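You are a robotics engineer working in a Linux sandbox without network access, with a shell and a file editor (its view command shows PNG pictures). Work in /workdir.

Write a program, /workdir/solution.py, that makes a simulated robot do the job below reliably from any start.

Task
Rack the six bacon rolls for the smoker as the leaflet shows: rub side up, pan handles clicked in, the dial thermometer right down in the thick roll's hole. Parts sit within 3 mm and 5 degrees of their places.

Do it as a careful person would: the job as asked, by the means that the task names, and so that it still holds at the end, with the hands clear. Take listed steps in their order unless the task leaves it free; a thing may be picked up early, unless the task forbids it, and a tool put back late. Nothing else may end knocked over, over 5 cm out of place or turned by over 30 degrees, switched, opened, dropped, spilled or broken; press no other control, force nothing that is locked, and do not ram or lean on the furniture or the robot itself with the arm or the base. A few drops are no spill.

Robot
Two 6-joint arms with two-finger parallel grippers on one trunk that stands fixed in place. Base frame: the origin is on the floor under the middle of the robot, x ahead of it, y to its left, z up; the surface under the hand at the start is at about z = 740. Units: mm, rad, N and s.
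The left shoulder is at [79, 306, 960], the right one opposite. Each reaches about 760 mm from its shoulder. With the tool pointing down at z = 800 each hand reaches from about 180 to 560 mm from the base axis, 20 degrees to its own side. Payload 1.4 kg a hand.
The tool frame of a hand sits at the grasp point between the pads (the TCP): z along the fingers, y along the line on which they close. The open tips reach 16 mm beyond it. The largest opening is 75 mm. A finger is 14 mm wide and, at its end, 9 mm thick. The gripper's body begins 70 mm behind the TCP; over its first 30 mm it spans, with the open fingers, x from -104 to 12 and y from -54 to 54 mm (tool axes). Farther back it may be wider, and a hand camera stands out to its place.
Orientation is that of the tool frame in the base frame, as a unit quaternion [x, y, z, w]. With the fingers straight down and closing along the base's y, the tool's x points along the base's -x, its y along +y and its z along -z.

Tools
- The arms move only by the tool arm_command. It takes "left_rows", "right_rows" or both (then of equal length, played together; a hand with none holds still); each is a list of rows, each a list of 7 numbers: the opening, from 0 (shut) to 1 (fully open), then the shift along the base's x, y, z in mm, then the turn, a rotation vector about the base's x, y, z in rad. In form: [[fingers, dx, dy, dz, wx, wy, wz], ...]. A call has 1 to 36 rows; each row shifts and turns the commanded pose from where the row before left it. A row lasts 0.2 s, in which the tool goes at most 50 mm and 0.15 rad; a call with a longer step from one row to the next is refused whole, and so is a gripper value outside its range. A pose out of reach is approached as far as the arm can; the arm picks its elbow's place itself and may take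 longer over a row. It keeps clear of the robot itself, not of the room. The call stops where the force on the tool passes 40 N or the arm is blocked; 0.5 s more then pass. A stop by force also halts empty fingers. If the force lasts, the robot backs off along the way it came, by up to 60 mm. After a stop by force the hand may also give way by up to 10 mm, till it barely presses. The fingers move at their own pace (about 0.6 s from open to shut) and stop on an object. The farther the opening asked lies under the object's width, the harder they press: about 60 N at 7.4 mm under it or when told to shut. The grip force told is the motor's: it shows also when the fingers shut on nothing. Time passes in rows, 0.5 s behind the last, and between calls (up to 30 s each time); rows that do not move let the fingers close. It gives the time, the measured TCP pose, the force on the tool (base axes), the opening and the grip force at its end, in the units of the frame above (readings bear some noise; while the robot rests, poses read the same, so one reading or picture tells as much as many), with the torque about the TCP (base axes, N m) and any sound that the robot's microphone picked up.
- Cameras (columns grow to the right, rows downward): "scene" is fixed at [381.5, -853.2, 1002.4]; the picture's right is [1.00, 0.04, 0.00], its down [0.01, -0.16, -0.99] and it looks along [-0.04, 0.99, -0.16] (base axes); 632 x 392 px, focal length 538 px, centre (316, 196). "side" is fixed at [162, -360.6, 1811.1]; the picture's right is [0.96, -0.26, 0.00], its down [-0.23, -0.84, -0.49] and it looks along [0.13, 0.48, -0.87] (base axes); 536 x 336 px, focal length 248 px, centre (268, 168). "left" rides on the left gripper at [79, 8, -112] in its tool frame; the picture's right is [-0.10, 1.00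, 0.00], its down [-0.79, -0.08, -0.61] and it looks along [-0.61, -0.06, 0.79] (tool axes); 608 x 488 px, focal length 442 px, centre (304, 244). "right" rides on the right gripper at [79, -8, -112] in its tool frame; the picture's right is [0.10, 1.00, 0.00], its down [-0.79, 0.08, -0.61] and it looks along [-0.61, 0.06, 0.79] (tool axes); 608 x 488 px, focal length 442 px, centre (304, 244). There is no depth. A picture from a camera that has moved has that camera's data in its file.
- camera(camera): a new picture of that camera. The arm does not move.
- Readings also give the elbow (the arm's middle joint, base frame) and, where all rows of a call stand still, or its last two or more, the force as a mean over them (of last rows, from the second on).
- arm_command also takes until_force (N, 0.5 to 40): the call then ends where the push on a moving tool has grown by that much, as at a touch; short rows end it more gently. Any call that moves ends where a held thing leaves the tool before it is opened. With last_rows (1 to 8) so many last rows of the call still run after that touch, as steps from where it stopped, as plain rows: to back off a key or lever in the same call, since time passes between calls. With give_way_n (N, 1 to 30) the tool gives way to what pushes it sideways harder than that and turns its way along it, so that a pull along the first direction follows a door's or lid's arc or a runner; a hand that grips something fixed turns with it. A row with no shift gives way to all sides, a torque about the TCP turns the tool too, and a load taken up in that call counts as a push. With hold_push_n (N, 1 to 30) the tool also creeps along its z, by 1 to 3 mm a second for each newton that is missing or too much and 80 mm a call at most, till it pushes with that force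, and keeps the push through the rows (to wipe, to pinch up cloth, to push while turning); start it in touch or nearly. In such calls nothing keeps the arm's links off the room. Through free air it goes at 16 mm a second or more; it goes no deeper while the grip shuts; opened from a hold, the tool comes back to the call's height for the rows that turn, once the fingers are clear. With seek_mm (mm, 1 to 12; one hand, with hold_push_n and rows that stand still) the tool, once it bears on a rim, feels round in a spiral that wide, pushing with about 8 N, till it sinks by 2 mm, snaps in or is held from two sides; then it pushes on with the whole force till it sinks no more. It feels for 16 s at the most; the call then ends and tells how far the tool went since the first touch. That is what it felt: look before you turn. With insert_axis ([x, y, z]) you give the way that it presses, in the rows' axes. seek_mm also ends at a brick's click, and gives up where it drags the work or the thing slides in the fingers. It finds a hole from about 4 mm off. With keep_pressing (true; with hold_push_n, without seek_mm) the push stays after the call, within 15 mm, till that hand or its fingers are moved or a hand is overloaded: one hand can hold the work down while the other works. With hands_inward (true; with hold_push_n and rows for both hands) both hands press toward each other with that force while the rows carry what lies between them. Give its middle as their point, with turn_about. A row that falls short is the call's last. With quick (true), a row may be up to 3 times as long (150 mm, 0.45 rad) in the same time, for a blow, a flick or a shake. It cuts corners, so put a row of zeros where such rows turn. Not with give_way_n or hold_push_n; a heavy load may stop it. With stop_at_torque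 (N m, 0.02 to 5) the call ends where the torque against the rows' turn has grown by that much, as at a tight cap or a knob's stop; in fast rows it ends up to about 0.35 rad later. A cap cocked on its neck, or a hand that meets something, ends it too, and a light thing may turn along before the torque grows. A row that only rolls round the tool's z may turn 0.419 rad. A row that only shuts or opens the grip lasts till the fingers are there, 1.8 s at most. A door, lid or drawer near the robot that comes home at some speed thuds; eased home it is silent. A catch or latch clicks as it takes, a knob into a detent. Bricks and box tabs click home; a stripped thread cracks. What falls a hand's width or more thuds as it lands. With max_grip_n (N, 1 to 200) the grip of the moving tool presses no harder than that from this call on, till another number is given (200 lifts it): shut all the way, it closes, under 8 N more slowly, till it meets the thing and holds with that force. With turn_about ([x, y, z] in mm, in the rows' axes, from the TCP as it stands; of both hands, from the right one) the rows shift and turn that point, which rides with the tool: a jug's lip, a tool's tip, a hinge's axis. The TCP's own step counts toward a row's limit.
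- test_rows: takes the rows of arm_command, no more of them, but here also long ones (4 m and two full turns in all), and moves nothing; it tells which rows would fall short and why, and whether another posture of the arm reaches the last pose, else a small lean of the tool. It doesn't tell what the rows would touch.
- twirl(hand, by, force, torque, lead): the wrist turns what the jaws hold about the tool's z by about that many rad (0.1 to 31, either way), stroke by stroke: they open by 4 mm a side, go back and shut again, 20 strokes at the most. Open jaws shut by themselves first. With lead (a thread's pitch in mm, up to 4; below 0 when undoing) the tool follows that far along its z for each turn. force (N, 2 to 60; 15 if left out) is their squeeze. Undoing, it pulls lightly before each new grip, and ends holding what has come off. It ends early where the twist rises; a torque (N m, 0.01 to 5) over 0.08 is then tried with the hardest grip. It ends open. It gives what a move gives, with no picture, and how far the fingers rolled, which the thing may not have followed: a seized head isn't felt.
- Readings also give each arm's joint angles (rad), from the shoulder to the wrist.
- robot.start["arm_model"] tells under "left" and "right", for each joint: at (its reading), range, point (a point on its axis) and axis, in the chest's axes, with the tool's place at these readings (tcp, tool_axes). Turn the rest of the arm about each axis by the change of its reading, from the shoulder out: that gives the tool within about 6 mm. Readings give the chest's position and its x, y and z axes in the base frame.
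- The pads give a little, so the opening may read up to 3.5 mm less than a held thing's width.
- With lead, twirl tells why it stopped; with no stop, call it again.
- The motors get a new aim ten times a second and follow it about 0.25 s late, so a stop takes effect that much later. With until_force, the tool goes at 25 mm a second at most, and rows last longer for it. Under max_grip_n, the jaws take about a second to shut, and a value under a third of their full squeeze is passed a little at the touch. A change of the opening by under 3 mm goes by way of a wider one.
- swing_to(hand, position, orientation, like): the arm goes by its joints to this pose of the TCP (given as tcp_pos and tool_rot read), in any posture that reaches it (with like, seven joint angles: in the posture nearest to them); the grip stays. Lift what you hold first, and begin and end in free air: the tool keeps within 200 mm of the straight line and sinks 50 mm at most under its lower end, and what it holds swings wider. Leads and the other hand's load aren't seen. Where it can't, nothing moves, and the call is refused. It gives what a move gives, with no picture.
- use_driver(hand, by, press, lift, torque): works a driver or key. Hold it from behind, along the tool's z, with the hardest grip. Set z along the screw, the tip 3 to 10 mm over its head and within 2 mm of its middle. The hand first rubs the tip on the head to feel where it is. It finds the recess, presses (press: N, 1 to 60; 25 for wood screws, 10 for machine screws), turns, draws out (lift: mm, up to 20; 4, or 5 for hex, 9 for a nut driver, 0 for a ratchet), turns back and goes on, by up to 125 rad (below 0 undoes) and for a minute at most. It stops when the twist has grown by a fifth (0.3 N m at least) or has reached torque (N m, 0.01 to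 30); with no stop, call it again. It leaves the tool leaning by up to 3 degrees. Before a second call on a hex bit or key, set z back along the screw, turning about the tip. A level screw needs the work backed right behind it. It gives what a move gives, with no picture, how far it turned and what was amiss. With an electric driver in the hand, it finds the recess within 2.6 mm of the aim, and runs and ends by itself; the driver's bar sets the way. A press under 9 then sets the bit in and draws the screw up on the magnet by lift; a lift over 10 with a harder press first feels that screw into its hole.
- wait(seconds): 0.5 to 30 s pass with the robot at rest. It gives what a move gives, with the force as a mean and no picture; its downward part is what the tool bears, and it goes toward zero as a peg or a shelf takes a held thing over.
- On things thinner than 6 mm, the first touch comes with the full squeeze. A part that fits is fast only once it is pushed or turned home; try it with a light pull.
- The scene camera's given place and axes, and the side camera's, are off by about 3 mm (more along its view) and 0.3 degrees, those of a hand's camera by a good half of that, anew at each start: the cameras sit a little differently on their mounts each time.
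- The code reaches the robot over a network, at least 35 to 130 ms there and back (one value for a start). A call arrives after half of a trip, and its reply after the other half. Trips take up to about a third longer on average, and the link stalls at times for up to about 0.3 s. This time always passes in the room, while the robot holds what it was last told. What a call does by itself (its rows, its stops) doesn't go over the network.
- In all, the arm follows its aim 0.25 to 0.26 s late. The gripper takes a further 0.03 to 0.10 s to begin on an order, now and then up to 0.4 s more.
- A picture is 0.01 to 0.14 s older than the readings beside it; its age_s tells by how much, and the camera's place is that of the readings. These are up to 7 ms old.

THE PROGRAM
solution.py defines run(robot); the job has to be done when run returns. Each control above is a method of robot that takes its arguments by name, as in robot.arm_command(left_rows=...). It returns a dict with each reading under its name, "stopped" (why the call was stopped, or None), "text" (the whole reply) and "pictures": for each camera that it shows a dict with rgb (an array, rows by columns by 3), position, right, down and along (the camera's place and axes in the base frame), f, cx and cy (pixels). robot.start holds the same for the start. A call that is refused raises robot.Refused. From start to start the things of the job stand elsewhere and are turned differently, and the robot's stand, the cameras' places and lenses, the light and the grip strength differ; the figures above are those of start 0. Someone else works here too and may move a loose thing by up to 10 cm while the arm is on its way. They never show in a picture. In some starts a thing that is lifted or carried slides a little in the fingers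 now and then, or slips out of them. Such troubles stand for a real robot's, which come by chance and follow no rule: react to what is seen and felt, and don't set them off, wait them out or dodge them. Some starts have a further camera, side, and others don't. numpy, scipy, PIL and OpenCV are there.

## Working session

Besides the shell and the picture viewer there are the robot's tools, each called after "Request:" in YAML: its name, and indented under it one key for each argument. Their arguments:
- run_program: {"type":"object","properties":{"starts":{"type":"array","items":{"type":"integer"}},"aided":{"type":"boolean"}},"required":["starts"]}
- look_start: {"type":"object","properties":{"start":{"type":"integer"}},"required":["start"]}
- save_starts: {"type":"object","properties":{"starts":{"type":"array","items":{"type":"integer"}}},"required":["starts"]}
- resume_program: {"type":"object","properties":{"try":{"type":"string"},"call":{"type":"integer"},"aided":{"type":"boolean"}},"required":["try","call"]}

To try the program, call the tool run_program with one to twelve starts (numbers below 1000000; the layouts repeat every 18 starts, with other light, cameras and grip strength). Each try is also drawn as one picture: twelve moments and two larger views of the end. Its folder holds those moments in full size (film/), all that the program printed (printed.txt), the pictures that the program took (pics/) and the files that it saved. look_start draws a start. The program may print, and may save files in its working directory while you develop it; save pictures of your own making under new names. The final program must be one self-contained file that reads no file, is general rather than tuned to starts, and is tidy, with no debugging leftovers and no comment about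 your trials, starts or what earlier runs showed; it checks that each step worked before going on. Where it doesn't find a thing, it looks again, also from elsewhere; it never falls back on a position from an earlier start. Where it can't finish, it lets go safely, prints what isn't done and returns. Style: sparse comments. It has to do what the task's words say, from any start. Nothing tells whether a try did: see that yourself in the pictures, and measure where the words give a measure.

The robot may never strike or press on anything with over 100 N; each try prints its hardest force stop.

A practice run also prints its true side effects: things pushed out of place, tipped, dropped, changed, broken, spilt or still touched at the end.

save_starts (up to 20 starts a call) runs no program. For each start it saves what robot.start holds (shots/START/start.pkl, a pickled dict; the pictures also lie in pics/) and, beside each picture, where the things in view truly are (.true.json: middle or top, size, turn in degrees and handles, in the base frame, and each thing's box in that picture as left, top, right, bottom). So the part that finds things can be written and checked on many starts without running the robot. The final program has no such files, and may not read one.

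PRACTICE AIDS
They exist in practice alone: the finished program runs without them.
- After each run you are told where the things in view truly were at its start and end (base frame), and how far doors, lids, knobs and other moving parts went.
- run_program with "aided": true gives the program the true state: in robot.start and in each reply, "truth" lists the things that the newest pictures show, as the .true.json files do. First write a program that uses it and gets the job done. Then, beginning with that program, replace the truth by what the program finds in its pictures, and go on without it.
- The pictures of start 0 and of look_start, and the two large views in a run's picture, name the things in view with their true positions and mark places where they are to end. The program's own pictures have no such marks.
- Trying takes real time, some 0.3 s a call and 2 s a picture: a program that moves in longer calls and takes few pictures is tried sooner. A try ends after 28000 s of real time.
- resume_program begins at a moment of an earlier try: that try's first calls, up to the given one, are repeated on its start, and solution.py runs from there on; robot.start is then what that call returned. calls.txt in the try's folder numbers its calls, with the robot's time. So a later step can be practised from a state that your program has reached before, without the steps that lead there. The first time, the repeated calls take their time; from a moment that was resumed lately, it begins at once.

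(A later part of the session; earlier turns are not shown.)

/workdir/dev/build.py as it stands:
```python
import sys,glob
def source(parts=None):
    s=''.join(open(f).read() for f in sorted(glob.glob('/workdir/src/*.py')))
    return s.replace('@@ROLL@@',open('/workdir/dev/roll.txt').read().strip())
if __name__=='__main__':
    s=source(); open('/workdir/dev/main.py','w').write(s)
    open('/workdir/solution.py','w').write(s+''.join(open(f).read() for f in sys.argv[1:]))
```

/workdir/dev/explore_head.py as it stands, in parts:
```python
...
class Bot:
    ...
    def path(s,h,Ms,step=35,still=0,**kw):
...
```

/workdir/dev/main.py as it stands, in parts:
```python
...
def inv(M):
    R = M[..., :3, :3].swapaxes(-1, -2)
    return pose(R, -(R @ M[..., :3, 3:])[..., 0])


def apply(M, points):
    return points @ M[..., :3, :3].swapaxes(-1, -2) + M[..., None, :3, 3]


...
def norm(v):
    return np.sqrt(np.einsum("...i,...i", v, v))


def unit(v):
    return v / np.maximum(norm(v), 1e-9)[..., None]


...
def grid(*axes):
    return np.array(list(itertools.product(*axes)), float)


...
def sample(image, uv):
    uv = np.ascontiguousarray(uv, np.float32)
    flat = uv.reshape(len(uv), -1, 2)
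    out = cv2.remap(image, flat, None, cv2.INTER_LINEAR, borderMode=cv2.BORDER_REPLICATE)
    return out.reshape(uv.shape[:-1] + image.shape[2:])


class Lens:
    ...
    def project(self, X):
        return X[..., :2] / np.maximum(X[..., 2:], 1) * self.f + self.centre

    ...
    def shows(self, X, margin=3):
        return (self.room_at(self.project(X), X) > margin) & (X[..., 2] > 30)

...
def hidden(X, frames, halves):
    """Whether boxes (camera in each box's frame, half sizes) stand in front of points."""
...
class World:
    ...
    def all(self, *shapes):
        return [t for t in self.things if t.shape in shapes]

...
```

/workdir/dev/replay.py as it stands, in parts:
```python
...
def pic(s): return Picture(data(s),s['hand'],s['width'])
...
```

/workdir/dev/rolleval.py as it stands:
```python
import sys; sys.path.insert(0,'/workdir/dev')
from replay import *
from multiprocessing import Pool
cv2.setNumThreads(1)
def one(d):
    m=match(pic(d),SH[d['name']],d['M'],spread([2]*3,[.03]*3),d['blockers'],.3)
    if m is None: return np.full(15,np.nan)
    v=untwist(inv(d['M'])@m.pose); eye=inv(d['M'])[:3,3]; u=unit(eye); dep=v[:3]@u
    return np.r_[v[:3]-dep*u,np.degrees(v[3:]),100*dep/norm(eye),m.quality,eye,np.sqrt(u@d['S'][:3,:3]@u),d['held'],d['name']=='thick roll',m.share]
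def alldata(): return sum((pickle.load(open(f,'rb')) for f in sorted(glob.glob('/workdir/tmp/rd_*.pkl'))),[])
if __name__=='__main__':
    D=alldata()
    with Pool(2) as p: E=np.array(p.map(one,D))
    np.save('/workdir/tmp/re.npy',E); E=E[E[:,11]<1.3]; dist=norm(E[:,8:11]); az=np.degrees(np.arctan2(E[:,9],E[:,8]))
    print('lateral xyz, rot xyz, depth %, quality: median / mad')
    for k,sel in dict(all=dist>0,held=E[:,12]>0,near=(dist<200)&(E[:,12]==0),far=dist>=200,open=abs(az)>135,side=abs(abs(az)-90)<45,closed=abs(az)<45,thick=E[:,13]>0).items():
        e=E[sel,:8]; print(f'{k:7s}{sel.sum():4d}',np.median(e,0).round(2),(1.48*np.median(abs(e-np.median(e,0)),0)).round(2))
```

View /workdir/tmp/m.png

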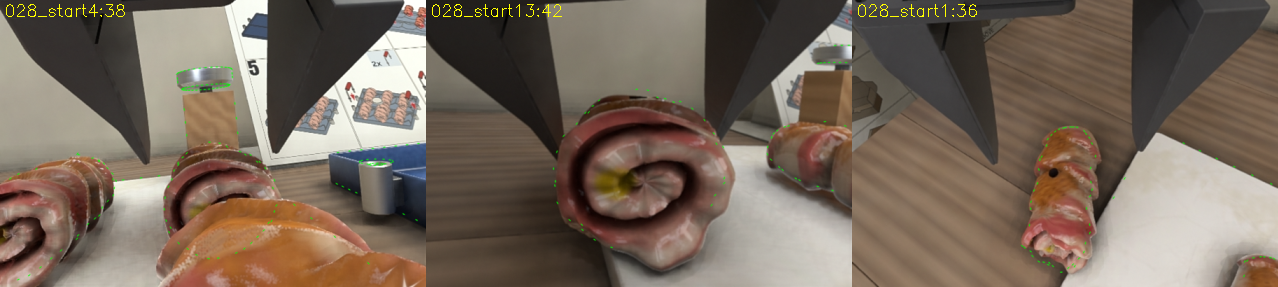

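```bash
cd /workdir && cat > tmp/t26.py <<'E'
import sys; sys.path.insert(0,'/workdir/dev')
from replay import *
from rolleval import alldata
D=[d for d in alldata()]; rng=np.random.default_rng(0); res={0:[],1:[]}
for d in D:
    th=d['name']=='thick roll'
    if not th and rng.random()>.35: continue
    M=d['M']; top=(0,0,21 if th else 17); eye=unit(inv(M)[:3,3]-top)
    P=top+grid(*[np.arange(-6,6.1,1.5)]*2,[0]); X=apply(M,P); p=pic(d)
    if eye[2]<.4 or not p.shows(X).all() or hidden(X,*d['blockers']).any(): continue
    c=sample(p.colour,p.project(X)); res[th].append((np.sort(c[:,0])[3]-np.percentile(c[:,0],75),np.sort(c[:,0])[3],norm(M[:3,3]),eye[2]))
for k,v in res.items():
    v=np.array(v); print(k,len(v)); print(np.percentile(v[:,:2],[0,1,5,25,50,75,95,99,100],axis=0).T)
v=np.array(res[1]); print(v[np.argsort(-v[:,0])[:10]])
E
python tmp/t26.py
```

```text
0 224
[[-40.32 -22.75 -17.71 -10.38  -8.24  -6.98  -5.39  -4.31  -3.45]
 [-14.83  -7.31  -2.82   3.81   8.6   14.07  22.13  25.28  30.75]]
1 74
[[-73.84 -73.23 -69.44 -63.06 -57.7  -55.34 -51.69 -42.85 -42.45]
 [-61.42 -61.35 -60.1  -56.69 -50.03 -46.12 -39.14 -34.98 -34.97]]
[[-42.45 -34.99 491.62   0.66]
 [-42.99 -34.97 493.63   0.66]
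 [-50.96 -42.07 441.04   0.75]
 [-51.31 -48.71 140.33   0.75]
 [-51.9  -52.46 397.31   0.85]
 [-52.96 -59.2  145.87   0.58]
 [-52.99 -45.85 146.45   0.77]
 [-53.53 -46.35 146.75   0.77]
 [-53.73 -39.55 441.32   0.75]
 [-53.89 -56.96 144.81   0.58]]
```

```bash
cd /workdir && wc src/*.py && cat src/a_base.py && cut -c1-200 src/b_shapes.py
```

```text
  208   969  6815 src/a_base.py
  273  2027 14343 src/b_shapes.py
  327  2242 17438 src/c_vision.py
  355  1900 16159 src/d_world.py
  140   872  6769 src/e_plan.py
  219  1192 10723 src/f_hands.py
  428  2124 19886 src/g_job.py
 1950 11326 92133 total
"""Racks six bacon rolls in the drip pan, sets the thermometer and clicks in the handles.

Known shapes are matched to the hand cameras' pictures. A Kalman filter turns the matches into
poses of the things and into corrections of the arms' readings. Units: mm, rad, N.
"""
import itertools
import re
from collections import Counter
from contextlib import suppress
from dataclasses import dataclass, field

import cv2
import numpy as np
from scipy.ndimage import gaussian_filter1d, maximum_filter1d
from scipy.spatial import ConvexHull
from scipy.spatial.transform import Rotation

TABLE = 740.0
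SIDE = {"left": 1, "right": -1}
FULL_OPENING = 75.0


class Stuck(Exception):
    """The job cannot go on."""


# ---------------------------------------------------------------- poses (4 x 4, or stacks of them)

def pose(R=np.eye(3), p=(0, 0, 0)):
    R, p = np.asarray(R, float), np.asarray(p, float)
    M = np.zeros(np.broadcast_shapes(R.shape[:-2], p.shape[:-1]) + (4, 4))
    M[..., :3, :3], M[..., :3, 3], M[..., 3, 3] = R, p, 1
    return M


def shift(x=0, y=0, z=0):
    return pose(p=(x, y, z))


def turn(axis, angle):
    i, j = (axis + 1) % 3, (axis + 2) % 3
    M = pose(p=np.zeros(np.shape(angle) + (3,)))
    M[..., i, i] = M[..., j, j] = np.cos(angle)
    M[..., j, i], M[..., i, j] = np.sin(angle), -np.sin(angle)
    return M


def rx(angle):
    return turn(0, angle)


def ry(angle):
    return turn(1, angle)


def rz(angle):
    return turn(2, angle)


def degrees(first, last, step):
    return np.radians(np.arange(first, last + step / 2, step))


def inv(M):
    R = M[..., :3, :3].swapaxes(-1, -2)
    return pose(R, -(R @ M[..., :3, 3:])[..., 0])


def apply(M, points):
    return points @ M[..., :3, :3].swapaxes(-1, -2) + M[..., None, :3, 3]


def chain(*stacks):
    """All products of one pose from each stack."""
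    out = np.eye(4)[None]
    for stack in stacks:
        out = (out[:, None] @ np.reshape(stack, (-1, 4, 4))).reshape(-1, 4, 4)
    return out


def twist(v):
    v = np.array(v, float)
    return pose(Rotation.from_rotvec(v[..., 3:]).as_matrix(), v[..., :3])


def untwist(M):
    return np.concatenate([M[..., :3, 3], Rotation.from_matrix(M[..., :3, :3]).as_rotvec()], -1)


def adjoint(M):
    R = M[:3, :3]
    return np.block([[R, np.cross(M[:3, 3], R.T).T], [np.zeros((3, 3)), R]])


def gap(A, B):
    """Distance and angle between two poses."""
    v = untwist(inv(A) @ B)
    return norm(v[..., :3]), norm(v[..., 3:])


def norm(v):
    return np.sqrt(np.einsum("...i,...i", v, v))


def unit(v):
    return v / np.maximum(norm(v), 1e-9)[..., None]


def ramp(x, low, high):
    return np.clip((x - low) / (high - low), 0, 1)


def grid(*axes):
    return np.array(list(itertools.product(*axes)), float)


def box_distance(points, boxes):
    """To the nearest box. A box is its middle, its half size and its corner radius."""
    out = abs(points[..., None, :] - boxes[:, :3]) - boxes[:, 3:6] + boxes[:, 6:]
    return (norm(np.maximum(out, 0)) + np.minimum(out.max(-1), 0) - boxes[:, 6]).min(-1)


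def spread(*sigmas):
    return np.diag(np.square(np.hstack(sigmas), dtype=float))


# ---------------------------------------------------------------- the arms

DOWN = ry(np.pi)
JOINT_LOW = np.array([-2.58, -1.536, 0.58, -1.536, -1.536, -2.059])
JOINT_HIGH = np.array([2.58, 2.059, 3.054, 1.536, 1.536, 2.059])
WRIST_TO_TCP = (43.8, 0, 166.4)
TRUNK = np.array([(0, 0, TABLE, 148, 414, 108, 0)]
                 + [(60, 300 * s, 930, 42, 42, 100, 30) for s in SIDE.values()])
CAMERA = {hand: pose(p=(79, 7.7 * s, -112.4)) @ rz(s * 0.0974) @ ry(-0.6585) @ rz(np.pi / 2)
          for hand, s in SIDE.items()}


def shoulder(hand):
    return np.array([60, 300 * SIDE[hand], 960.0])


def forward(hand, q):
    q = np.moveaxis(q, -1, 0)
    return (shift(*shoulder(hand)) @ rz(q[0]) @ shift(20) @ ry(q[1]) @ shift(z=264) @ ry(q[2])
            @ shift(-60, 0, 245) @ ry(q[3]) @ shift(z=73.9) @ rx(q[4]) @ rz(q[5])
            @ shift(*WRIST_TO_TCP))


def backward(hand, M):
    """Joint angles for tool poses; out of reach, the elbow's angle falls below its limit."""
    wrist = M[..., :3, 3] - M[..., :3, :3] @ WRIST_TO_TCP - shoulder(hand)
    q0 = np.arctan2(wrist[..., 1], wrist[..., 0])
    A = rz(-q0) @ M
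    pitch = np.arctan2(A[..., 0, 2], A[..., 2, 2]) % (2 * np.pi)
    r = norm(wrist[..., :2]) - 20 - 73.9 * np.sin(pitch)
    z = wrist[..., 2] - 73.9 * np.cos(pitch)
    upper, fore = 264, np.hypot(245, 60)
    c = (r * r + z * z - upper ** 2 - fore ** 2) / (2 * upper * fore)
    bend = np.arccos(np.clip(c, -1, 1))
    q1 = np.arctan2(r, z) - np.arctan2(fore * np.sin(bend), upper + fore * np.cos(bend))
    q2 = bend + np.arctan2(60, 245) - 100 * np.maximum(c - 1, 0)
    return np.stack([q0, q1, q2, pitch - q1 - q2, -np.arcsin(np.clip(A[..., 1, 2], -1, 1)),
                     np.arctan2(A[..., 1, 0], A[..., 1, 1])], -1)


def finger_back(z):
    return np.interp(-z, (-16, 30, 52), (-7, -50, -104))


def finger(opening, side, tip):
    """Points on one wedge-shaped finger, in the tool frame."""
    z = np.array([16, 9, 2, -5, -12, -19, -26, -33, -39, -45, -52, -70])
    back, thickness = finger_back(z), np.interp(-z, (-16, 0, 52), (tip, 9, 23))
    return np.vstack([np.c_[x, side * (opening / 2 + y), z] for y in (0 * z, thickness)
                      for x in (7 - np.minimum(z, 0) / 25, back, back / 2)])


def in_fingers(points, opening):
    """Whether points in the tool frame are in the way of the fingers or of the palm."""
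    x, y, z = np.moveaxis(points, -1, 0)
    beside = (abs(y) > opening / 2) & (abs(y) < opening / 2 + 30)
    return (z < 19) & (x < 14) & (x > finger_back(z) - 8) & (beside | (z < -55))


def hand_points(hand, opening):
    palm = grid(np.linspace(-104, 12, 6), np.linspace(-56, 56, 6), [-70])
    wrist = np.vstack([grid((-104, -46, 12), (-56, 0, 56), (-100, -135)),
                       grid((-89, -44, 1), (-45, 0, 45), (-170, -205))])
    camera = apply(CAMERA[hand], grid((-22, 0, 22), (-20, 0, 20), (-24, 4)))
    return np.vstack([finger(opening, 1, 9), finger(opening, -1, 9), palm, wrist, camera])


def joint_room(q):
    return np.minimum(q - JOINT_LOW, JOINT_HIGH - q).min(-1)


def allowed(hand, q):
    """Whether hand and wrist keep off the trunk, and the wrist off the table's things."""
    tools, points = forward(hand, q), hand_points(hand, 70)
    axes = rz(q[:, 0]) @ ry(q[:, 1:4].sum(1))
    wrist = apply(tools, -np.array([WRIST_TO_TCP]))
    wrist = np.hstack([wrist, wrist - 73.9 * axes[:, None, :3, 2]])
    out = (box_distance(wrist, TRUNK).min(1) > 62) & (wrist[:, 1, 2] > TABLE + 150)
    near = out & (tools[:, 0, 3] < 360)
    corners = points[ConvexHull(points).vertices]
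    out[near] = box_distance(apply(tools[near], corners), TRUNK).min(1) > 21
    return out


# ---------------------------------------------------------------- the things' shapes
# A row of edges: point, tangent, the two faces' normals, colour step outward, wire radius, and
# whether it shows only as an outline.

UP = (0, 0, 1)
BLUE_INSIDE, RED_INSIDE = (0, .7, 0), (0, -.35, -1)
BRIGHT_INSIDE, DARK_INSIDE = (-.7, .7, 0), (.7, 0, 0)


def edge_rows(points, tangent, face=(0, 0, 0), other=None, step=(0, 0, 0), radius=0, outline=0):
    parts = points, tangent, face, face if other is None else other, step
    n = len(points)
    return np.hstack([np.broadcast_to(p, (n, 3)) for p in parts] + [[[radius, outline]] * n])


def line(a, b, n, **kind):
    a, b = np.array(a, float), np.array(b, float)
    return edge_rows(a + np.linspace(0, 1, n + 2)[1:-1, None] * (b - a), unit(b - a), **kind)


def circle(middle, r, n, slopes=(0, 0), **kind):
    """Between two faces whose normals lean outward from straight up by these degrees."""
    axes = rz(np.arange(n) * 2 * np.pi / n)
    face, other = ((axes @ ry(np.radians(slope)))[:, :3, 2] for slope in slopes)
    return edge_rows(middle + r * axes[:, :3, 0], axes[:, :3, 1], face, other, **kind)


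def rectangle(middle, x, y, n, top=True, **kind):
    corners = np.add(middle, [(x, -y, 0), (x, y, 0), (-x, y, 0), (-x, -y, 0)])
    return np.vstack([line(a, b, n, face=np.cross(unit(b - a), UP), other=UP if top else None,
                           **kind) for a, b in zip(corners, np.roll(corners, -1, 0))])


def moved_edges(M, edges):
    directions = edges[:, 3:12].reshape(-1, 3, 3) @ M[:3, :3].T
    return np.c_[apply(M, edges[:, :3]), directions.reshape(-1, 9), edges[:, 12:]]


def border(x, y, z, n):
    return rectangle((0, 0, z), x, y, n)[:, :3]


def plate_marks(colour, x, y, z):
    return [(colour, 1, border(x - 9, y - 9, z, 6)), (colour, -1, border(x + 9, y + 9, z, 6)),
            (colour, 1, grid((-x / 2, 0, x / 2), (-y / 2, 0, y / 2), [z]))]


@dataclass(eq=False)
class Rest:
    """A way to lie in which a shape is searched for."""
    pose: np.ndarray
    sigma: tuple
    marks: list                 # (colour, weight, points)
    period: float = 180         # degrees of yaw after which the marks repeat
    variants: tuple = (np.eye(4),)  # turns of the thing that the marks do not tell apart


@dataclass(eq=False)
class Shape:
    name: str
    count: int
    edges: np.ndarray
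    boxes: list
    rests: list
    two_way: bool = False       # the same when turned end for end
    blur: tuple = (.15, .003, .002)  # mm, rad and share of the distance that a match is off
    good: float = .65           # least quality of a match
    glimpse: float = .2         # least share of it that must be in sight for a match
    solid: bool = True
    skin: np.ndarray = None     # surface points, normals and colours
    plain: np.ndarray = None    # points at which it shows no colour
    grasps: np.ndarray = None   # tool poses in the thing's frame
    widths: np.ndarray = None
    dislike: np.ndarray = 0     # cost of each grasp
    squeeze: float = 200
    depth: float = 12           # how far it goes down into its place
    plugs: bool = False         # it has pins that go into holes
    hull: np.ndarray = field(init=False)

    def __post_init__(self):
        self.boxes = np.array(self.boxes, float)
        self.hull = np.vstack([b[:3] + grid(*[np.linspace(-h, h, int(2 + h / 14))
                                              for h in b[3:6] - b[6] / 4]) for b in self.boxes])
        if self.grasps is not None:
            widths, dislike, _ = np.broadcast_arrays(self.widths, self.dislike, self.grasps[:, 0, 0])
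            fit = ~in_fingers(apply(inv(self.grasps), self.edges[:, :3]), widths[:, None] + 7).any(1)
            fit |= not self.plugs
            self.grasps, self.widths, self.dislike = self.grasps[fit], widths[fit], dislike[fit]


FLAT = (12, 12, .1, .001, .001, .12)
LOOSE = (8, 8, 10, .25, .25, .2)
QUARTERS = rz(degrees(0, 270, 90))
HEADINGS = QUARTERS[::2]
PITCHES = ry(degrees(-52.5, 52.5, 7.5))
SOCKETS = grid((-40, 40), (-139, 139), [29.5])
PAN_FLOOR = 4
GRIP = 72                       # of a handle, over its pins' ends
BLOCK = np.array([135, -90, 80])
HANDLE_BLOCKS = grid([136], (-75, 75), [36])


def pan_shape():
    edges = [rectangle((0, 0, 22.6), 123, 128, 26, step=BLUE_INSIDE, outline=1),
             rectangle((0, 0, .9), 122.4, 126.4, 26, top=False, step=BLUE_INSIDE)]
    edges += [circle(s, 7.5, 12, step=BRIGHT_INSIDE) for s in SOCKETS]
    edges += [circle(s - (0, 0, 1.4), 3, 8, step=DARK_INSIDE) for s in SOCKETS]
    boxes = [(0, 0, 2, 122, 126, 2, 0)] + [(x, y, 15, 7.5, 7.5, 15, 2) for x, y, _ in SOCKETS]
    for s in (-1, 1):
        boxes += [(121.3 * s, 0, 11.3, 1.7, 128, 11.3, 0), (0, 126.3 * s, 11.3, 123, 1.7, 11.3, 0)]
    rest = Rest(shift(z=TABLE), FLAT, plate_marks("blue", 123, 128, 12), 90, QUARTERS[:2])
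    return Shape("pan", 1, np.vstack(edges), boxes, [rest], two_way=True, blur=(.15, .001, .001),
                 glimpse=.04)


def rack_board_shape():
    edges = [rectangle((0, 0, 8.7), 165, 140, 14, outline=1)]
    edges += [rectangle(b, 13, 55, 5) for b in HANDLE_BLOCKS]
    boxes = [(0, 0, 5, 165, 140, 5, 0)] + [(x, y, 23, 13, 55, 13, 0) for x, y, _ in HANDLE_BLOCKS]
    rest = Rest(shift(z=TABLE), FLAT, plate_marks("wood", 165, 140, 9), variants=QUARTERS)
    return Shape("rack board", 1, np.vstack(edges), boxes, [rest], blur=(.5, .003, .002), good=.75)


def meat_board_shape():
    edges = [rectangle((0, 0, 9.5), 165, 122.5, 14, step=BRIGHT_INSIDE, outline=1),
             rectangle(BLOCK - (0, 0, 70), 20, 20, 4, top=False, step=DARK_INSIDE)]
    for x, y in grid((-1, 1), (-1, 1)):
        corner = BLOCK + (20 * x, 20 * y, 0)
        edges.append(line(corner - (0, 0, 70), corner, 5, face=(x, 0, 0), other=(0, y, 0),
                          outline=1))
    boxes = [(0, 0, 5, 165, 122.5, 5, 0), (*BLOCK[:2], 45, 20, 20, 35, 0)]
    rest = Rest(shift(z=TABLE), FLAT, plate_marks("white", 165, 122.5, 9), variants=HEADINGS)
    return Shape("meat board", 1, np.vstack(edges), boxes, [rest], blur=(.5, .003, .002), good=.75,
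                 glimpse=.12)


def rack_shape():
    wires, boxes = [], []
    for s in (-1, 1):
        wires += [((55 * s, -119.2, 2), (55 * s, 119.2, 2), 18),
                  ((-55, 119.2 * s, 2), (55, 119.2 * s, 2), 8),
                  ((-27, 39 * s, 25), (27, 39 * s, 25), 5)]
        boxes += [(55 * s, 0, 2, 2, 121, 2, 2), (0, 119.2 * s, 2, 57, 2, 2, 2),
                  (0, 39 * s, 24, 29, 3, 3, 2), (27 * s, 0, 11.8, 2, 100, 2, 2),
                  (0, 117 * s, 14, 29, 3, 13, 2)]
        for y in (-78, 0, 78):
            wires.append(((27 * s, y - 16.3, 11.8), (27 * s, y + 16.3, 11.8), 4))
            wires += [((27 * s, y + 16.3 * u, 11.8), (27 * s, y + 39 * u, 25), 3) for u in (-1, 1)]
    edges = np.vstack([line(*w, radius=2) for w in wires])
    marks = [("steel", 1, edges[:, :3]),
             ("steel", -1, grid((-42, 0, 42), np.linspace(-100, 100, 8), [6]))]
    leaning = [ry(a) @ DOWN @ shift(z=-8.5 - 5 * abs(np.sin(a))) for a in degrees(-40, 40, 5)]
    grasps = chain(shift(z=11.8) @ rz(np.pi / 2), HEADINGS, leaning)
    rests = [Rest(shift(z=TABLE + 10), (6, 6, .5, .004, .004, .08), marks),
             Rest(shift(z=TABLE + 8), LOOSE, marks), Rest(shift(z=TABLE + 25), LOOSE, marks)]
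    return Shape("rack", 2, edges, boxes, rests, two_way=True, blur=(.2, .003, .003), glimpse=.1,
                 solid=False, grasps=grasps, widths=58, depth=19)


def handle_shape():
    edges = [line((-28, 0, 0), (28, 0, 0), 16, radius=8.9, step=RED_INSIDE)]
    boxes = [(0, 0, 0, 29, 9, 9, 8)]
    ends = np.vstack([circle((0, 0, z), r, 18, slopes, step=RED_INSIDE, outline=1)
                      for z, r, slopes in ((0, 7.4, (0, 45)), (-1.5, 8.9, (45, 90)))])
    bend = apply(shift(34, 0, -6) @ ry(degrees(0, 90, 30)), [(0, 0, 6)])[:, 0]
    leg = [moved_edges(shift(29) @ ry(np.pi / 2), ends), circle((40, 0, -48), 5.9, 12),
           line((40, 0, -48), bend[-1], 9, radius=3), line((40, 0, -70), (40, 0, -51), 4, radius=3)]
    leg += [line(a, b, 1, radius=3) for a, b in zip(bend, bend[1:])]
    for M in HEADINGS:
        edges.append(moved_edges(M, np.vstack(leg)))
        boxes.append((40 * M[0, 0], 0, 37 - GRIP, 3, 3, 37, 3))
    marks = [("red", 1, grid(np.linspace(-26, 26, 6), (-4, 4), [0])),
             ("red", -.5, border(38, 17, 0, 4))]
    tilts = rx(np.radians([90, -90, 55, -55, 125, -125]))
    rests = [Rest(shift(z=TABLE + 12 + GRIP), (8, 8, 3, .05, .02, .2), marks),
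             Rest(shift(z=TABLE + 18), (6, 6, 8, .15, .1, .15), marks, variants=tilts),
             Rest(shift(z=TABLE + 50), (8, 8, 14, .2, .25, .15), marks, variants=tilts)]
    grasps = chain(rx(degrees(-120, 120, 10)), HEADINGS, PITCHES, DOWN @ shift(z=-6),
                   [np.eye(4), shift(z=-4)])
    dislike = 4 * ramp(abs(grasps[:, 0, 2]), .05, .4) + (norm(grasps[:, :3, 3]) - 6) / 2
    return Shape("handle", 2, np.vstack(edges), boxes, rests, two_way=True, blur=(.25, .008, .005),
                 good=.58, grasps=grasps, widths=18.5, dislike=dislike, depth=21.5, plugs=True)


def thermometer_shape():
    edges = [circle((0, 0, 0), 21.5, 32), circle((0, 0, -.7), 23.3, 32, (0, 90), outline=1),
             circle((0, 0, -10.7), 23.3, 32, (90, 135), outline=1),
             circle((0, 0, -13.6), 20.2, 32, (135, 180)),
             line((0, 0, -1), (0, 0, -10), 2, radius=23.3),
             line((0, 0, -19), (0, 0, -76), 16, radius=2)]
    boxes = [(0, 0, -6.5, x, y, 6.5, 2) for x, y in ((23.3, 8), (8, 23.3), (17.5, 17.5))]
    boxes.append((0, 0, -46, 2, 2, 35, 2))
    face = [("white", 1, circle((0, 0, 0), 15, 12)[:, :3]),
            ("white", -1, circle((0, 0, 0), 29, 12)[:, :3])]
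    steel = [("grey", 1, circle((0, 0, 0), 8, 12)[:, :3]),
             ("grey", -1, circle((0, 0, 0), 31, 12)[:, :3])]
    lying, leaning = (chain(rz(degrees(0, 330, 30)), ry(np.array(tilts)), shift(z=10))
                      for tilts in ([1.45], [.7, 1.3, 1.9]))
    rests = [Rest(shift(z=TABLE + 102), (6, 6, 4, .03, .03, .01), face, 0),
             Rest(shift(z=TABLE + 28), (7, 7, 6, .12, .12, .18), steel, 0, lying),
             Rest(shift(z=TABLE + 18), (6, 6, 5, .1, .1, .01), steel, 0, [DOWN @ shift(z=13)]),
             Rest(shift(z=TABLE + 60), (8, 8, 14, .2, .2, .18), steel, 0, leaning)]
    spins, upright = rz(degrees(0, 345, 15)), ry(degrees(-120, 120, 10))
    sideways = ry(np.r_[degrees(70, 120, 5), -degrees(70, 120, 5)])
    by_rim = np.vstack([chain(shift(z=-6), spins, upright, DOWN @ shift(z=-8)),
                        chain(shift(z=-1), spins, sideways, DOWN @ shift(z=-11))])
    by_faces = chain(shift(z=-7), spins, rx(np.radians([90, -90])), shift(z=-26))
    by_stem = chain(shift(z=-50), spins, ry(degrees(50, 310, 13)), DOWN @ shift(z=-7))
    counts = [len(by_rim), len(by_faces), len(by_stem)]
    dislike = np.r_[8 * ramp(by_rim[:, 2, 0], -.4, .1) + norm(by_rim[:, :3, 3] - (0, 0, -6)) - 8,
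                    np.repeat([8, 16], counts[1:])]
    plain = np.vstack([circle((0, 0, -6), r, 12)[:, :3] for r in (8, 17)] + [edges[-1][:, :3]])
    return Shape("thermometer", 1, np.vstack(edges), boxes, rests, blur=(.2, .008, .004), good=.6,
                 plain=plain, grasps=np.vstack([by_rim, by_faces, by_stem]),
                 widths=np.repeat([47, 14, 4], counts), dislike=dislike, squeeze=30, depth=32.5,
                 plugs=True)


# The slim roll on a capsule-shaped grid, from its open end on and from its top round:
# distance from the capsule's spine, orange and red. Each character is a level from "0" up.
ROLL_TABLE = """
@@ROLL@@
"""


def roll_shape(name, count, scale, edges):
    rows = np.array([[[ord(c) - ord("0") for c in part] for part in row.split()]
                     for row in ROLL_TABLE.replace("~", "\\").strip().splitlines()])
    n, _, m = rows.shape
    arc = ((np.arange(n) + .5) / n - .5) * (60 + 20 * np.pi)
    spine = np.clip(arc, -30, 30)
    way = chain(rx(-np.arange(m) * 2 * np.pi / m), ry((arc - spine) / 20))[:, :3, 2]
    points = way.reshape(m, n, 3).swapaxes(0, 1) * (10 + .3 * rows[:, 0, :, None])
    points[..., 0] += spine[:, None]
    points *= scale
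    normals = unit(np.cross(np.gradient(points, axis=0),
                            np.roll(points, -1, 1) - np.roll(points, 1, 1)))
    skin = np.dstack([points, normals, 1.6 * rows[:, 1], .7 * rows[:, 2] - 12]).reshape(-1, 8)
    half = np.multiply((51, 21.3, 18), scale)
    marks = [("meat", 1, grid(np.linspace(-42, 40, 7), (-11, 0, 11), [6]) * scale),
             ("meat", -.5, border(half[0] + 12, half[1] + 10, 0, 5))]
    streaks = [("streaks", *mark[1:]) for mark in marks]
    end = [("streaks", 1, circle((0, 0, 40), 12, 8)[:, :3]),
           ("streaks", 1, grid([0], [0], (-30, -15, 0, 15)))]
    grasps = chain(rx(degrees(-180, 172.5, 7.5)), HEADINGS, PITCHES, DOWN @ shift(z=-11))
    widths = 2 * np.hypot(half[1] * grasps[:, 1, 1], half[2] * grasps[:, 2, 1])
    upright, tipped = (chain(rx(np.radians(tilts)), HEADINGS)
                       for tilts in ([0, 40, -40], [80, -80, 125, -125, 180]))
    low, high = (6, 6, 7, .25, .12, .15), (8, 8, 12, .25, .25, .15)
    rests = [Rest(shift(z=TABLE + half[2] + 9), low, marks, variants=upright),
             Rest(shift(z=TABLE + half[1] + 6), low, streaks, variants=tipped),
             Rest(shift(z=TABLE + half[2] + 36), high, streaks, variants=[*upright, *tipped]),
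             Rest(shift(z=TABLE + half[0] + 7), (8, 8, 8, .05, .05, .3), end, 0,
                  chain(rz(degrees(0, 315, 45)), ry(np.radians([90, -90]))))]
    return Shape(name, count, edges, [(0, 0, 0, *half, .6 * half[2])], rests,
                 blur=(.3, .01, .008), good=.62, skin=skin, grasps=grasps, widths=widths,
                 dislike=(grasps[:, 2, 1] / .4) ** 2, squeeze=22)


HOLE_TOP = 21
PAN, RACK_BOARD, MEAT_BOARD = pan_shape(), rack_board_shape(), meat_board_shape()
BOARDS = RACK_BOARD, MEAT_BOARD
RACK, HANDLE, THERMOMETER = rack_shape(), handle_shape(), thermometer_shape()
SLIM = roll_shape("slim roll", 5, (1.007, 1.007, 1.007), np.zeros((0, 17)))
THICK = roll_shape("thick roll", 1, (1.063, 1.281, 1.281),
                   circle((0, 0, HOLE_TOP), 3.6, 12, step=DARK_INSIDE))
ROLLS = SLIM, THICK


def kin(shape):
    return ROLLS if shape in ROLLS else (shape,)
```

```bash
cd /workdir && cat src/c_vision.py
```

```text
# ---------------------------------------------------------------- matching shapes to a picture

def sample(image, uv):
    uv = np.ascontiguousarray(uv, np.float32)
    flat = uv.reshape(len(uv), -1, 2)
    out = cv2.remap(image, flat, None, cv2.INTER_LINEAR, borderMode=cv2.BORDER_REPLICATE)
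    return out.reshape(uv.shape[:-1] + image.shape[2:])


class Lens:
    """A hand camera's projection and the part of its picture that the gripper hides."""

    def __init__(self, data, hand, opening):
        self.hand, self.opening, self.f = hand, opening, data["f"]
        self.centre = np.array([data["cx"], data["cy"]]) - .5
        blind, layers = np.zeros(data["rgb"].shape[:2], np.uint8), []
        for part in (grid((-104, 12), (-62, 62), (-67, -100)), finger(opening, 1, 3),
                     finger(opening, -1, 3)):
            uv = self.project(apply(inv(CAMERA[hand]), part))
            cv2.fillConvexPoly(blind, cv2.convexHull(uv.astype(np.int32)), 1)
            wide = cv2.dilate(blind, np.ones((13, 13)))
            wide[[0, -1]] = wide[:, [0, -1]] = 1
            layers.append(cv2.distanceTransform(1 - wide, cv2.DIST_L2, 3))
        self.room = np.dstack([layers[2], layers[0]])

    def project(self, X):
        return X[..., :2] / np.maximum(X[..., 2:], 1) * self.f + self.centre

    def room_at(self, uv, X):
        """Pixels to the nearest blind part; the fingers do not hide what is before them."""
        x, y, z = np.moveaxis(apply(CAMERA[self.hand], X), -1, 0)
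        before = (z < 25) & ((x > 11) | (x > -12) & (abs(y) < self.opening / 2 + 3))
        return np.where(before, *np.moveaxis(sample(self.room, uv), -1, 0)[::-1])

    def shows(self, X, margin=3):
        return (self.room_at(self.project(X), X) > margin) & (X[..., 2] > 30)

    def flow(self, M, points):
        """How the points' pixels move with a small twist of the thing."""
        X = apply(M, points)
        d = (M[:2, :3] - (X[:, :2] / X[:, 2:])[..., None] * M[2, :3]) * self.f / X[:, 2:, None]
        return np.concatenate([d, np.cross(points[:, None], d)], 2)


class Picture(Lens):
    def __init__(self, data, hand, opening):
        super().__init__(data, hand, opening)
        rgb = data["rgb"].astype(np.float32)
        grey = rgb[-60:, 150:-150].mean((0, 1))
        r, g, b = np.moveaxis(rgb * (grey.mean() / grey) * (62 / grey.mean()) ** .7, 2, 0)
        light = (r + g + b) / 3 + 12
        # Channels: brightness, orange against blue, red against green.
        self.colour = np.dstack([40 * np.log(light / 74), 90 * (r - b) / light,
                                 45 * (r + b - 2 * g) / light])
        self.blurred = {}

    def chroma(self, pixels):
        level = round(2 * np.log2(max(pixels, .7)))
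        if level not in self.blurred:
            self.blurred[level] = cv2.GaussianBlur(self.colour[..., 1:], (0, 0), 2 ** (level / 2))
        return self.blurred[level]

    def likeness(self, colour):
        """From -1 to 1 for each pixel, 0 where it does not tell."""
        light, orange, red = np.moveaxis(cv2.GaussianBlur(self.colour, (0, 0), 1), 2, 0)
        meat = np.maximum(ramp(orange, 55, 70), ramp(red, 5, 11) * ramp(orange, 15, 30))
        if colour == "steel":
            tint = cv2.morphologyEx(abs(orange), cv2.MORPH_BLACKHAT, np.ones((15, 15)))
            like = cv2.dilate(ramp(tint, 8, 22), np.ones((5, 5)))
        else:
            like = {"blue": ramp(-orange, 5, 25), "meat": meat, "streaks": meat,
                    "red": ramp(red, 20, 30) * ramp(orange, 65, 85),
                    "grey": ramp(-abs(orange - 4), -21, -12) * ramp(-abs(light - 4), -28, -20),
                    "white": np.maximum(ramp(light, 15, 28) * ramp(-abs(orange - 5), -25, -15),
                                        meat / 2),
                    "wood": ramp(light, 8, 20) * ramp(orange, 15, 40) * (1 - meat)}[colour]
        return ((2 * like - 1) * (self.room[..., 0] > 0)).astype(np.float32)


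def hidden(X, frames, halves):
    """Whether boxes (camera in each box's frame, half sizes) stand in front of points."""
    out, limit = np.zeros(len(X), bool), 1 - 3 / norm(X)
    middles = inv(frames)[:, :3, 3]
    along = (middles @ X.T / (X * X).sum(1)).clip(0, 1)
    aside = (middles ** 2).sum(1)[:, None] - along * (2 * middles @ X.T - along * (X * X).sum(1))
    for k in np.flatnonzero(aside.min(1, initial=np.inf) < (halves ** 2).sum(1)):
        rays = frames[k, :3, :3] @ X.T + 1e-9
        a, b = ((s * halves[k] - frames[k, :3, 3])[:, None] / rays for s in (-1, 1))
        near, far = np.minimum(a, b).max(0), np.maximum(a, b).min(0)
        out |= (near < far) & (near > 0) & (near < limit)
    return out


def outline(picture, skin, M):
    """Edges where a smooth thing's surface turns out of sight."""
    X = apply(M, skin[:, :3])
    uv = picture.project(X)
    uv -= uv.mean(0)
    axes, _, _ = np.linalg.svd(uv.T @ uv)
    flat = uv @ axes
    flat /= flat.std(0)
    sector = np.floor(np.arctan2(flat[:, 0], flat[:, 1]) * 24 / np.pi)
    order = np.lexsort((-norm(flat), sector))
    pick = order[np.unique(sector[order], return_index=True)[1]]
    sight = unit(X[pick]) @ M[:3, :3]
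    tangent = np.cross(skin[pick, 3:6], sight)
    return edge_rows(skin[pick, :3], unit(tangent))[norm(tangent) > .9]


class View:
    """What the picture holds around a shape's edges and skin, for a pose in the camera."""

    def __init__(self, picture, shape, M, blockers, reach):
        self.picture, self.reach, self.scale = picture, reach, picture.f / norm(M[:3, 3])
        edges, eye, others = shape.edges, inv(M)[:3, 3], blockers
        if shape.skin is not None:
            edges = np.vstack([edges, outline(picture, shape.skin, M)])
        elif shape.solid:
            own = inv(M @ pose(p=shape.boxes[:, :3])), np.maximum(shape.boxes[:, 3:6] - 1.5, .1)
            blockers = [np.concatenate(pair) for pair in zip(blockers, own)]

        def in_sight(points, margin):
            X = apply(M, points)
            return picture.shows(X, margin) & ~hidden(X, *blockers)

        sight = unit(eye - edges[:, :3])
        a, b = (sight * edges[:, 6:9]).sum(1), (sight * edges[:, 9:12]).sum(1)
        facing = np.where(edges[:, 16] > 0, a * b < 0,
                          (np.maximum(a, b) > .08) | ~edges[:, 6:9].any(1))
        along = (sight * edges[:, 3:6]).sum(1, keepdims=True)
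        facing &= abs(along[:, 0]) < .99
        front = edges[:, :3] + 1.3 * edges[:, 15:16] * unit(sight - along * edges[:, 3:6])
        self.edges = edges[facing & in_sight(front, 3 + edges[:, 15] * self.scale)]
        self.share = len(self.edges) / max(facing.sum(), 1)
        self.skin, self.plain = None, []
        if shape.plain is not None:
            X = apply(M, shape.plain)
            self.plain = picture.project(X[picture.shows(X) & ~hidden(X, *others)])
        if shape.skin is not None:
            slant = (unit(eye - shape.skin[:, :3]) * shape.skin[:, 3:6]).sum(1)
            keep = (slant > .35) & in_sight(shape.skin[:, :3], 2 * self.scale)
            self.share = keep.sum() / (slant > .35).sum()
            if keep.sum() < 30:
                self.edges = self.edges[:0]
            self.skin, self.slant = shape.skin[keep], slant[keep]
        self.empty = len(self.edges) < 8
        if not self.empty:
            self.read_edges(M)
            if self.skin is not None:
                self.skin_uv = picture.project(apply(M, self.skin[:, :3]))
                self.skin_flow = picture.flow(M, self.skin[:, :3])

    def read_edges(self, M):
        """Edge strength across each edge, at half-pixel offsets within reach."""
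        picture, edges = self.picture, self.edges
        X = apply(M, edges[:, :3])
        uv, flow = picture.project(X), picture.flow(M, edges[:, :3])
        along = unit((flow[..., :3] @ edges[:, 3:6, None])[..., 0])
        across = along[:, ::-1] * (1, -1)
        self.flow = (across[:, None] @ flow)[:, 0]
        outward = edges[:, 16] * (self.flow[:, :3] * (edges[:, 6:9] + edges[:, 9:12])).sum(1) > 0
        across[outward] *= -1
        self.flow[outward] *= -1
        ray = picture.project(X + edges[:, 15:16] * unit(np.cross(X, edges[:, 3:6] @ M[:3, :3].T)))
        half = abs(((ray - uv) * across).sum(1))
        span = int(self.reach + half.max() + 5)
        line_uv = uv[:, None] + np.arange(-span, span + .1, .5)[:, None] * across[:, None]
        colour = sum(sample(picture.colour, line_uv + k * along[:, None]) for k in (-1.5, 0, 1.5))
        slope = gaussian_filter1d(colour, 1.4, axis=1, order=1) * 2 / 3
        step, free = edges[:, None, 12:15], picture.room_at(line_uv, X[:, None]) > 0
        self.offsets = np.arange(-self.reach, self.reach + .1, .5)
        row, sides = np.arange(len(edges))[:, None] + 0 * self.offsets, []
        for side in (-1, 1):
            signed = np.where(edges[:, 15:16] > 0, side, -1) * (slope * step).sum(2)
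            strength = np.where(step.any(2), np.maximum(signed, 0), norm(slope))
            sides.append(sample(np.float32(np.sqrt(strength * free + 1) - 1),
                                np.dstack([2 * (self.offsets + side * half[:, None] + span), row])))
        self.strength = np.sqrt(sides[0] * sides[1])

    def best_twist(self, S):
        """Searches the twists that S allows, by rounds of random trials."""
        rng, L = np.random.default_rng(0), np.linalg.cholesky(S)
        J, rows = self.flow @ L, np.arange(len(self.flow))
        contrast = self.strength - gaussian_filter1d(self.strength, 16, axis=1)
        trials = rng.normal(size=(1500, 6)) * .9
        for width in (5, 3.5, 2.5, 1.5, 1):
            wide = gaussian_filter1d(maximum_filter1d(contrast, int(2 * width) + 1), width)
            wide[:, [0, -1]] = 0
            index = np.rint(2 * (trials @ J.T + self.reach)).astype(int)
            score = wide[rows, index.clip(0, wide.shape[1] - 1)].sum(1) - (trials ** 2).sum(1)
            if self.skin is not None:
                some = slice(None, None, 1 + len(self.skin) // 130)
                uv = np.tensordot(np.float32(trials), np.float32(self.skin_flow[some] @ L), (1, 2))
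                uv += np.float32(self.skin_uv[some])
                got, known = sample(self.picture.chroma(2 * self.scale), uv), self.skin[some, 6:]
                miss = sum(((got[..., c] - np.float32(known[:, c])) / noise) ** 2
                           for c, noise in enumerate((18, 6)))
                score += 200 * np.exp(-.5 * miss).mean(1)
            best = trials[np.argsort(-score)[:40]]
            step = np.linalg.cholesky(np.linalg.inv(4 * J.T @ J / len(J) / width ** 2
                                                    + 4 * np.eye(6)))
            trials = np.vstack([best, best.repeat(30, 0) + rng.normal(size=(1200, 6)) @ step.T])
        return L @ best[0]

    def equations(self, tolerance):
        """Normal equations for a twist towards the picture, and the match's quality."""
        s, rows = self.strength, np.arange(len(self.edges))
        peak = np.zeros_like(s)
        peak[:, 1:-1] = s[:, 1:-1] * (s[:, 1:-1] >= np.maximum(s[:, :-2], s[:, 2:]))
        k = (peak * np.exp(-.5 * (self.offsets / 1.5 / tolerance) ** 2)).argmax(1)
        k = k.clip(1, s.shape[1] - 2)
        a, b, c = s[rows, k - 1], peak[rows, k], s[rows, k + 1]
        miss = self.offsets[k] + np.clip(.25 * (a - c) / np.minimum(a - 2 * b + c, -1e-6), -.3, .3)
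        noise = max(.6, (.1 if self.skin is None else .5) * self.scale)
        weight = ramp(b, .3, 1.8) / (1 + (miss / max(tolerance, 1.5 * noise)) ** 2) ** 2
        J = self.flow * (weight / noise ** 2)[:, None]
        H, g = J.T @ self.flow, J.T @ miss
        quality = np.mean(ramp(b, .3, 1.2) * np.exp(-.5 * (miss / 2 / noise) ** 2))
        if len(self.plain):
            light, orange, _ = sample(self.picture.colour, self.plain).T
            quality *= ramp(np.mean(ramp(-abs(orange - 4), -28, -18) * ramp(light, -25, -15)), 0, .8)
        if self.skin is None:
            return H, g, quality
        image, likeness = self.picture.chroma(1.3 * self.scale), []
        seen = sample(image, self.skin_uv)
        slope = np.stack([sample(image, self.skin_uv + d) - sample(image, self.skin_uv - d)
                          for d in np.eye(2)], 2) / 2
        for channel, noise in enumerate((9, 2.5)):
            known, got = self.skin[:, 6 + channel], seen[:, channel]
            J = (slope[:, channel, None] @ self.skin_flow)[:, 0]
            miss = known - got
            weight = self.slant / (1 + ((miss - np.median(miss)) / 1.5 / noise) ** 2)
            # The light may shift and scale each colour.
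            light = np.c_[np.ones(len(known)), known, self.skin[:, 3:6]]
            both = np.c_[J, miss]
            both -= light @ np.linalg.solve(light.T * weight @ light + np.diag([0, 1e3, 5, 5, 5]),
                                            light.T * weight @ both)
            normal = both.T * weight @ both / noise ** 2 / 4
            H, g = H + normal[:6, :6], g + normal[:6, 6]
            likeness.append(1 - np.mean(np.minimum(miss ** 2, 3 * known.var() + 9 * noise ** 2))
                            / (2 * known.var() + 2 * noise ** 2))
        return H, g, .3 * quality + .7 * np.mean(likeness)


@dataclass
class Match:
    pose: np.ndarray            # in the camera
    covariance: np.ndarray
    quality: float
    share: float                # how much of the thing is in sight


def match(picture, shape, guess, S, blockers, least_share):
    """Fits a shape near a guess with covariance S; None if too little of it is in sight."""
    M, view = guess, View(picture, shape, guess, blockers, 6)
    if view.empty or view.share < least_share:
        return None
    blur = np.sqrt(np.percentile((view.flow @ S * view.flow).sum(1), 90))
    for part in (1, .6, .25) if blur > 15 else (1, .25):
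        if blur * part > 2 and not view.empty:
            view = View(picture, shape, M, blockers, int(min(3 * blur * part + 6, 60)))
            if not view.empty:
                M = M @ twist(view.best_twist(S * part ** 2))
    prior = np.linalg.inv(S)
    for tolerance in (4, 2.5, 1.5, 1.2, 1) + (1, 1) * (shape.skin is not None):
        view = View(picture, shape, M, blockers, 9)
        if view.empty:
            return None
        H, g, quality = view.equations(tolerance)
        if tolerance < 2 and quality < shape.good / 2:
            return Match(M, S, quality, view.share)
        last = M
        M = M @ twist(np.linalg.solve(H + prior, g - prior @ untwist(inv(guess) @ M)))
    R = np.linalg.inv(H + spread([1 / 40] * 3, [1 / .4] * 3))
    depth = last[:3, 3] @ last[:3, :3] * shape.blur[2]
    floor = spread([shape.blur[0]] * 3, [shape.blur[1]] * 3)
    floor[:3, :3] += np.outer(depth, depth)
    doubt = max(.85 / max(quality, .3), 1) ** 4 * max(.7 / view.share, 1)
    return Match(last @ twist(R @ g), R + doubt * floor, quality, view.share)


def scan(picture, camera, rest, taken, edge, number):
    """The likeliest spots of a thing that lies somewhere as in rest, away from taken points."""
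    marks = [(colour, weight, p) for colour, weight, points in rest.marks
             for p in apply(rest.pose, points)]
    radius = max(norm(p[:2]) for _, _, p in marks)
    cell = 3 if radius < 150 else 5
    pad = int(radius / cell) + 2
    floor = grid(np.arange(120, 800, 20), np.arange(-740, 760, 20), [TABLE])
    X = apply(inv(camera), floor)
    floor = floor[picture.shows(X) & (X[:, 2] < 700), :2]
    if not len(floor):
        return []
    corner = floor.min(0) - pad * cell
    size = (np.ptp(floor, axis=0) / cell).astype(int) + 2 * pad + 1
    likeness = {colour: picture.likeness(colour) for colour, _, _ in rest.marks}
    K = np.array([[picture.f, 0, picture.centre[0]], [0, picture.f, picture.centre[1]], [0, 0, 1]])
    layers = {}
    for colour, z in {(colour, round(p[2] / 4)) for colour, _, p in marks}:
        plane = (inv(camera) @ shift(*corner, 4 * z))[:3, [1, 0, 3]] * (cell, cell, 1)
        layers[colour, z] = cv2.warpPerspective(cv2.GaussianBlur(likeness[colour], (0, 0), 1.5),
                                                K @ plane, size[::-1].tolist(),
                                                flags=cv2.INTER_LINEAR | cv2.WARP_INVERSE_MAP)
        if colour == "streaks":
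            disc = cv2.getStructuringElement(cv2.MORPH_ELLIPSE, (9, 9))
            layers[colour, z] = cv2.morphologyEx(layers[colour, z], cv2.MORPH_CLOSE, disc)
    step = min(110 * cell / radius, 10)
    yaws = degrees(0, max(rest.period - step, 0), step)
    scores = np.zeros((len(yaws), size[0] - 2 * pad, size[1] - 2 * pad), np.float32)
    for score, R in zip(scores, rz(yaws)):
        for colour, weight, p in marks:
            i, j = np.rint(R[:2, :2] @ p[:2] / cell).astype(int) + pad
            score += weight * layers[colour, round(p[2] / 4)][i:i + len(score),
                                                              j:j + score.shape[1]]
    best, which = scores.max(0) / sum(abs(m[1]) for m in marks), scores.argmax(0)
    xy = corner + cell * (pad + np.moveaxis(np.indices(best.shape), 0, -1))
    best[xy[..., 0] < edge] = 0
    for point in taken:
        best[norm(xy - point[:2]) < 25] = 0
    found = []
    while len(found) < number and best.max() > .3:
        i = np.unravel_index(best.argmax(), best.shape)
        found.append(shift(*xy[i]) @ rz(yaws[which[i]]))
        best[norm(xy - xy[i]) < 35] = 0
    return found
```

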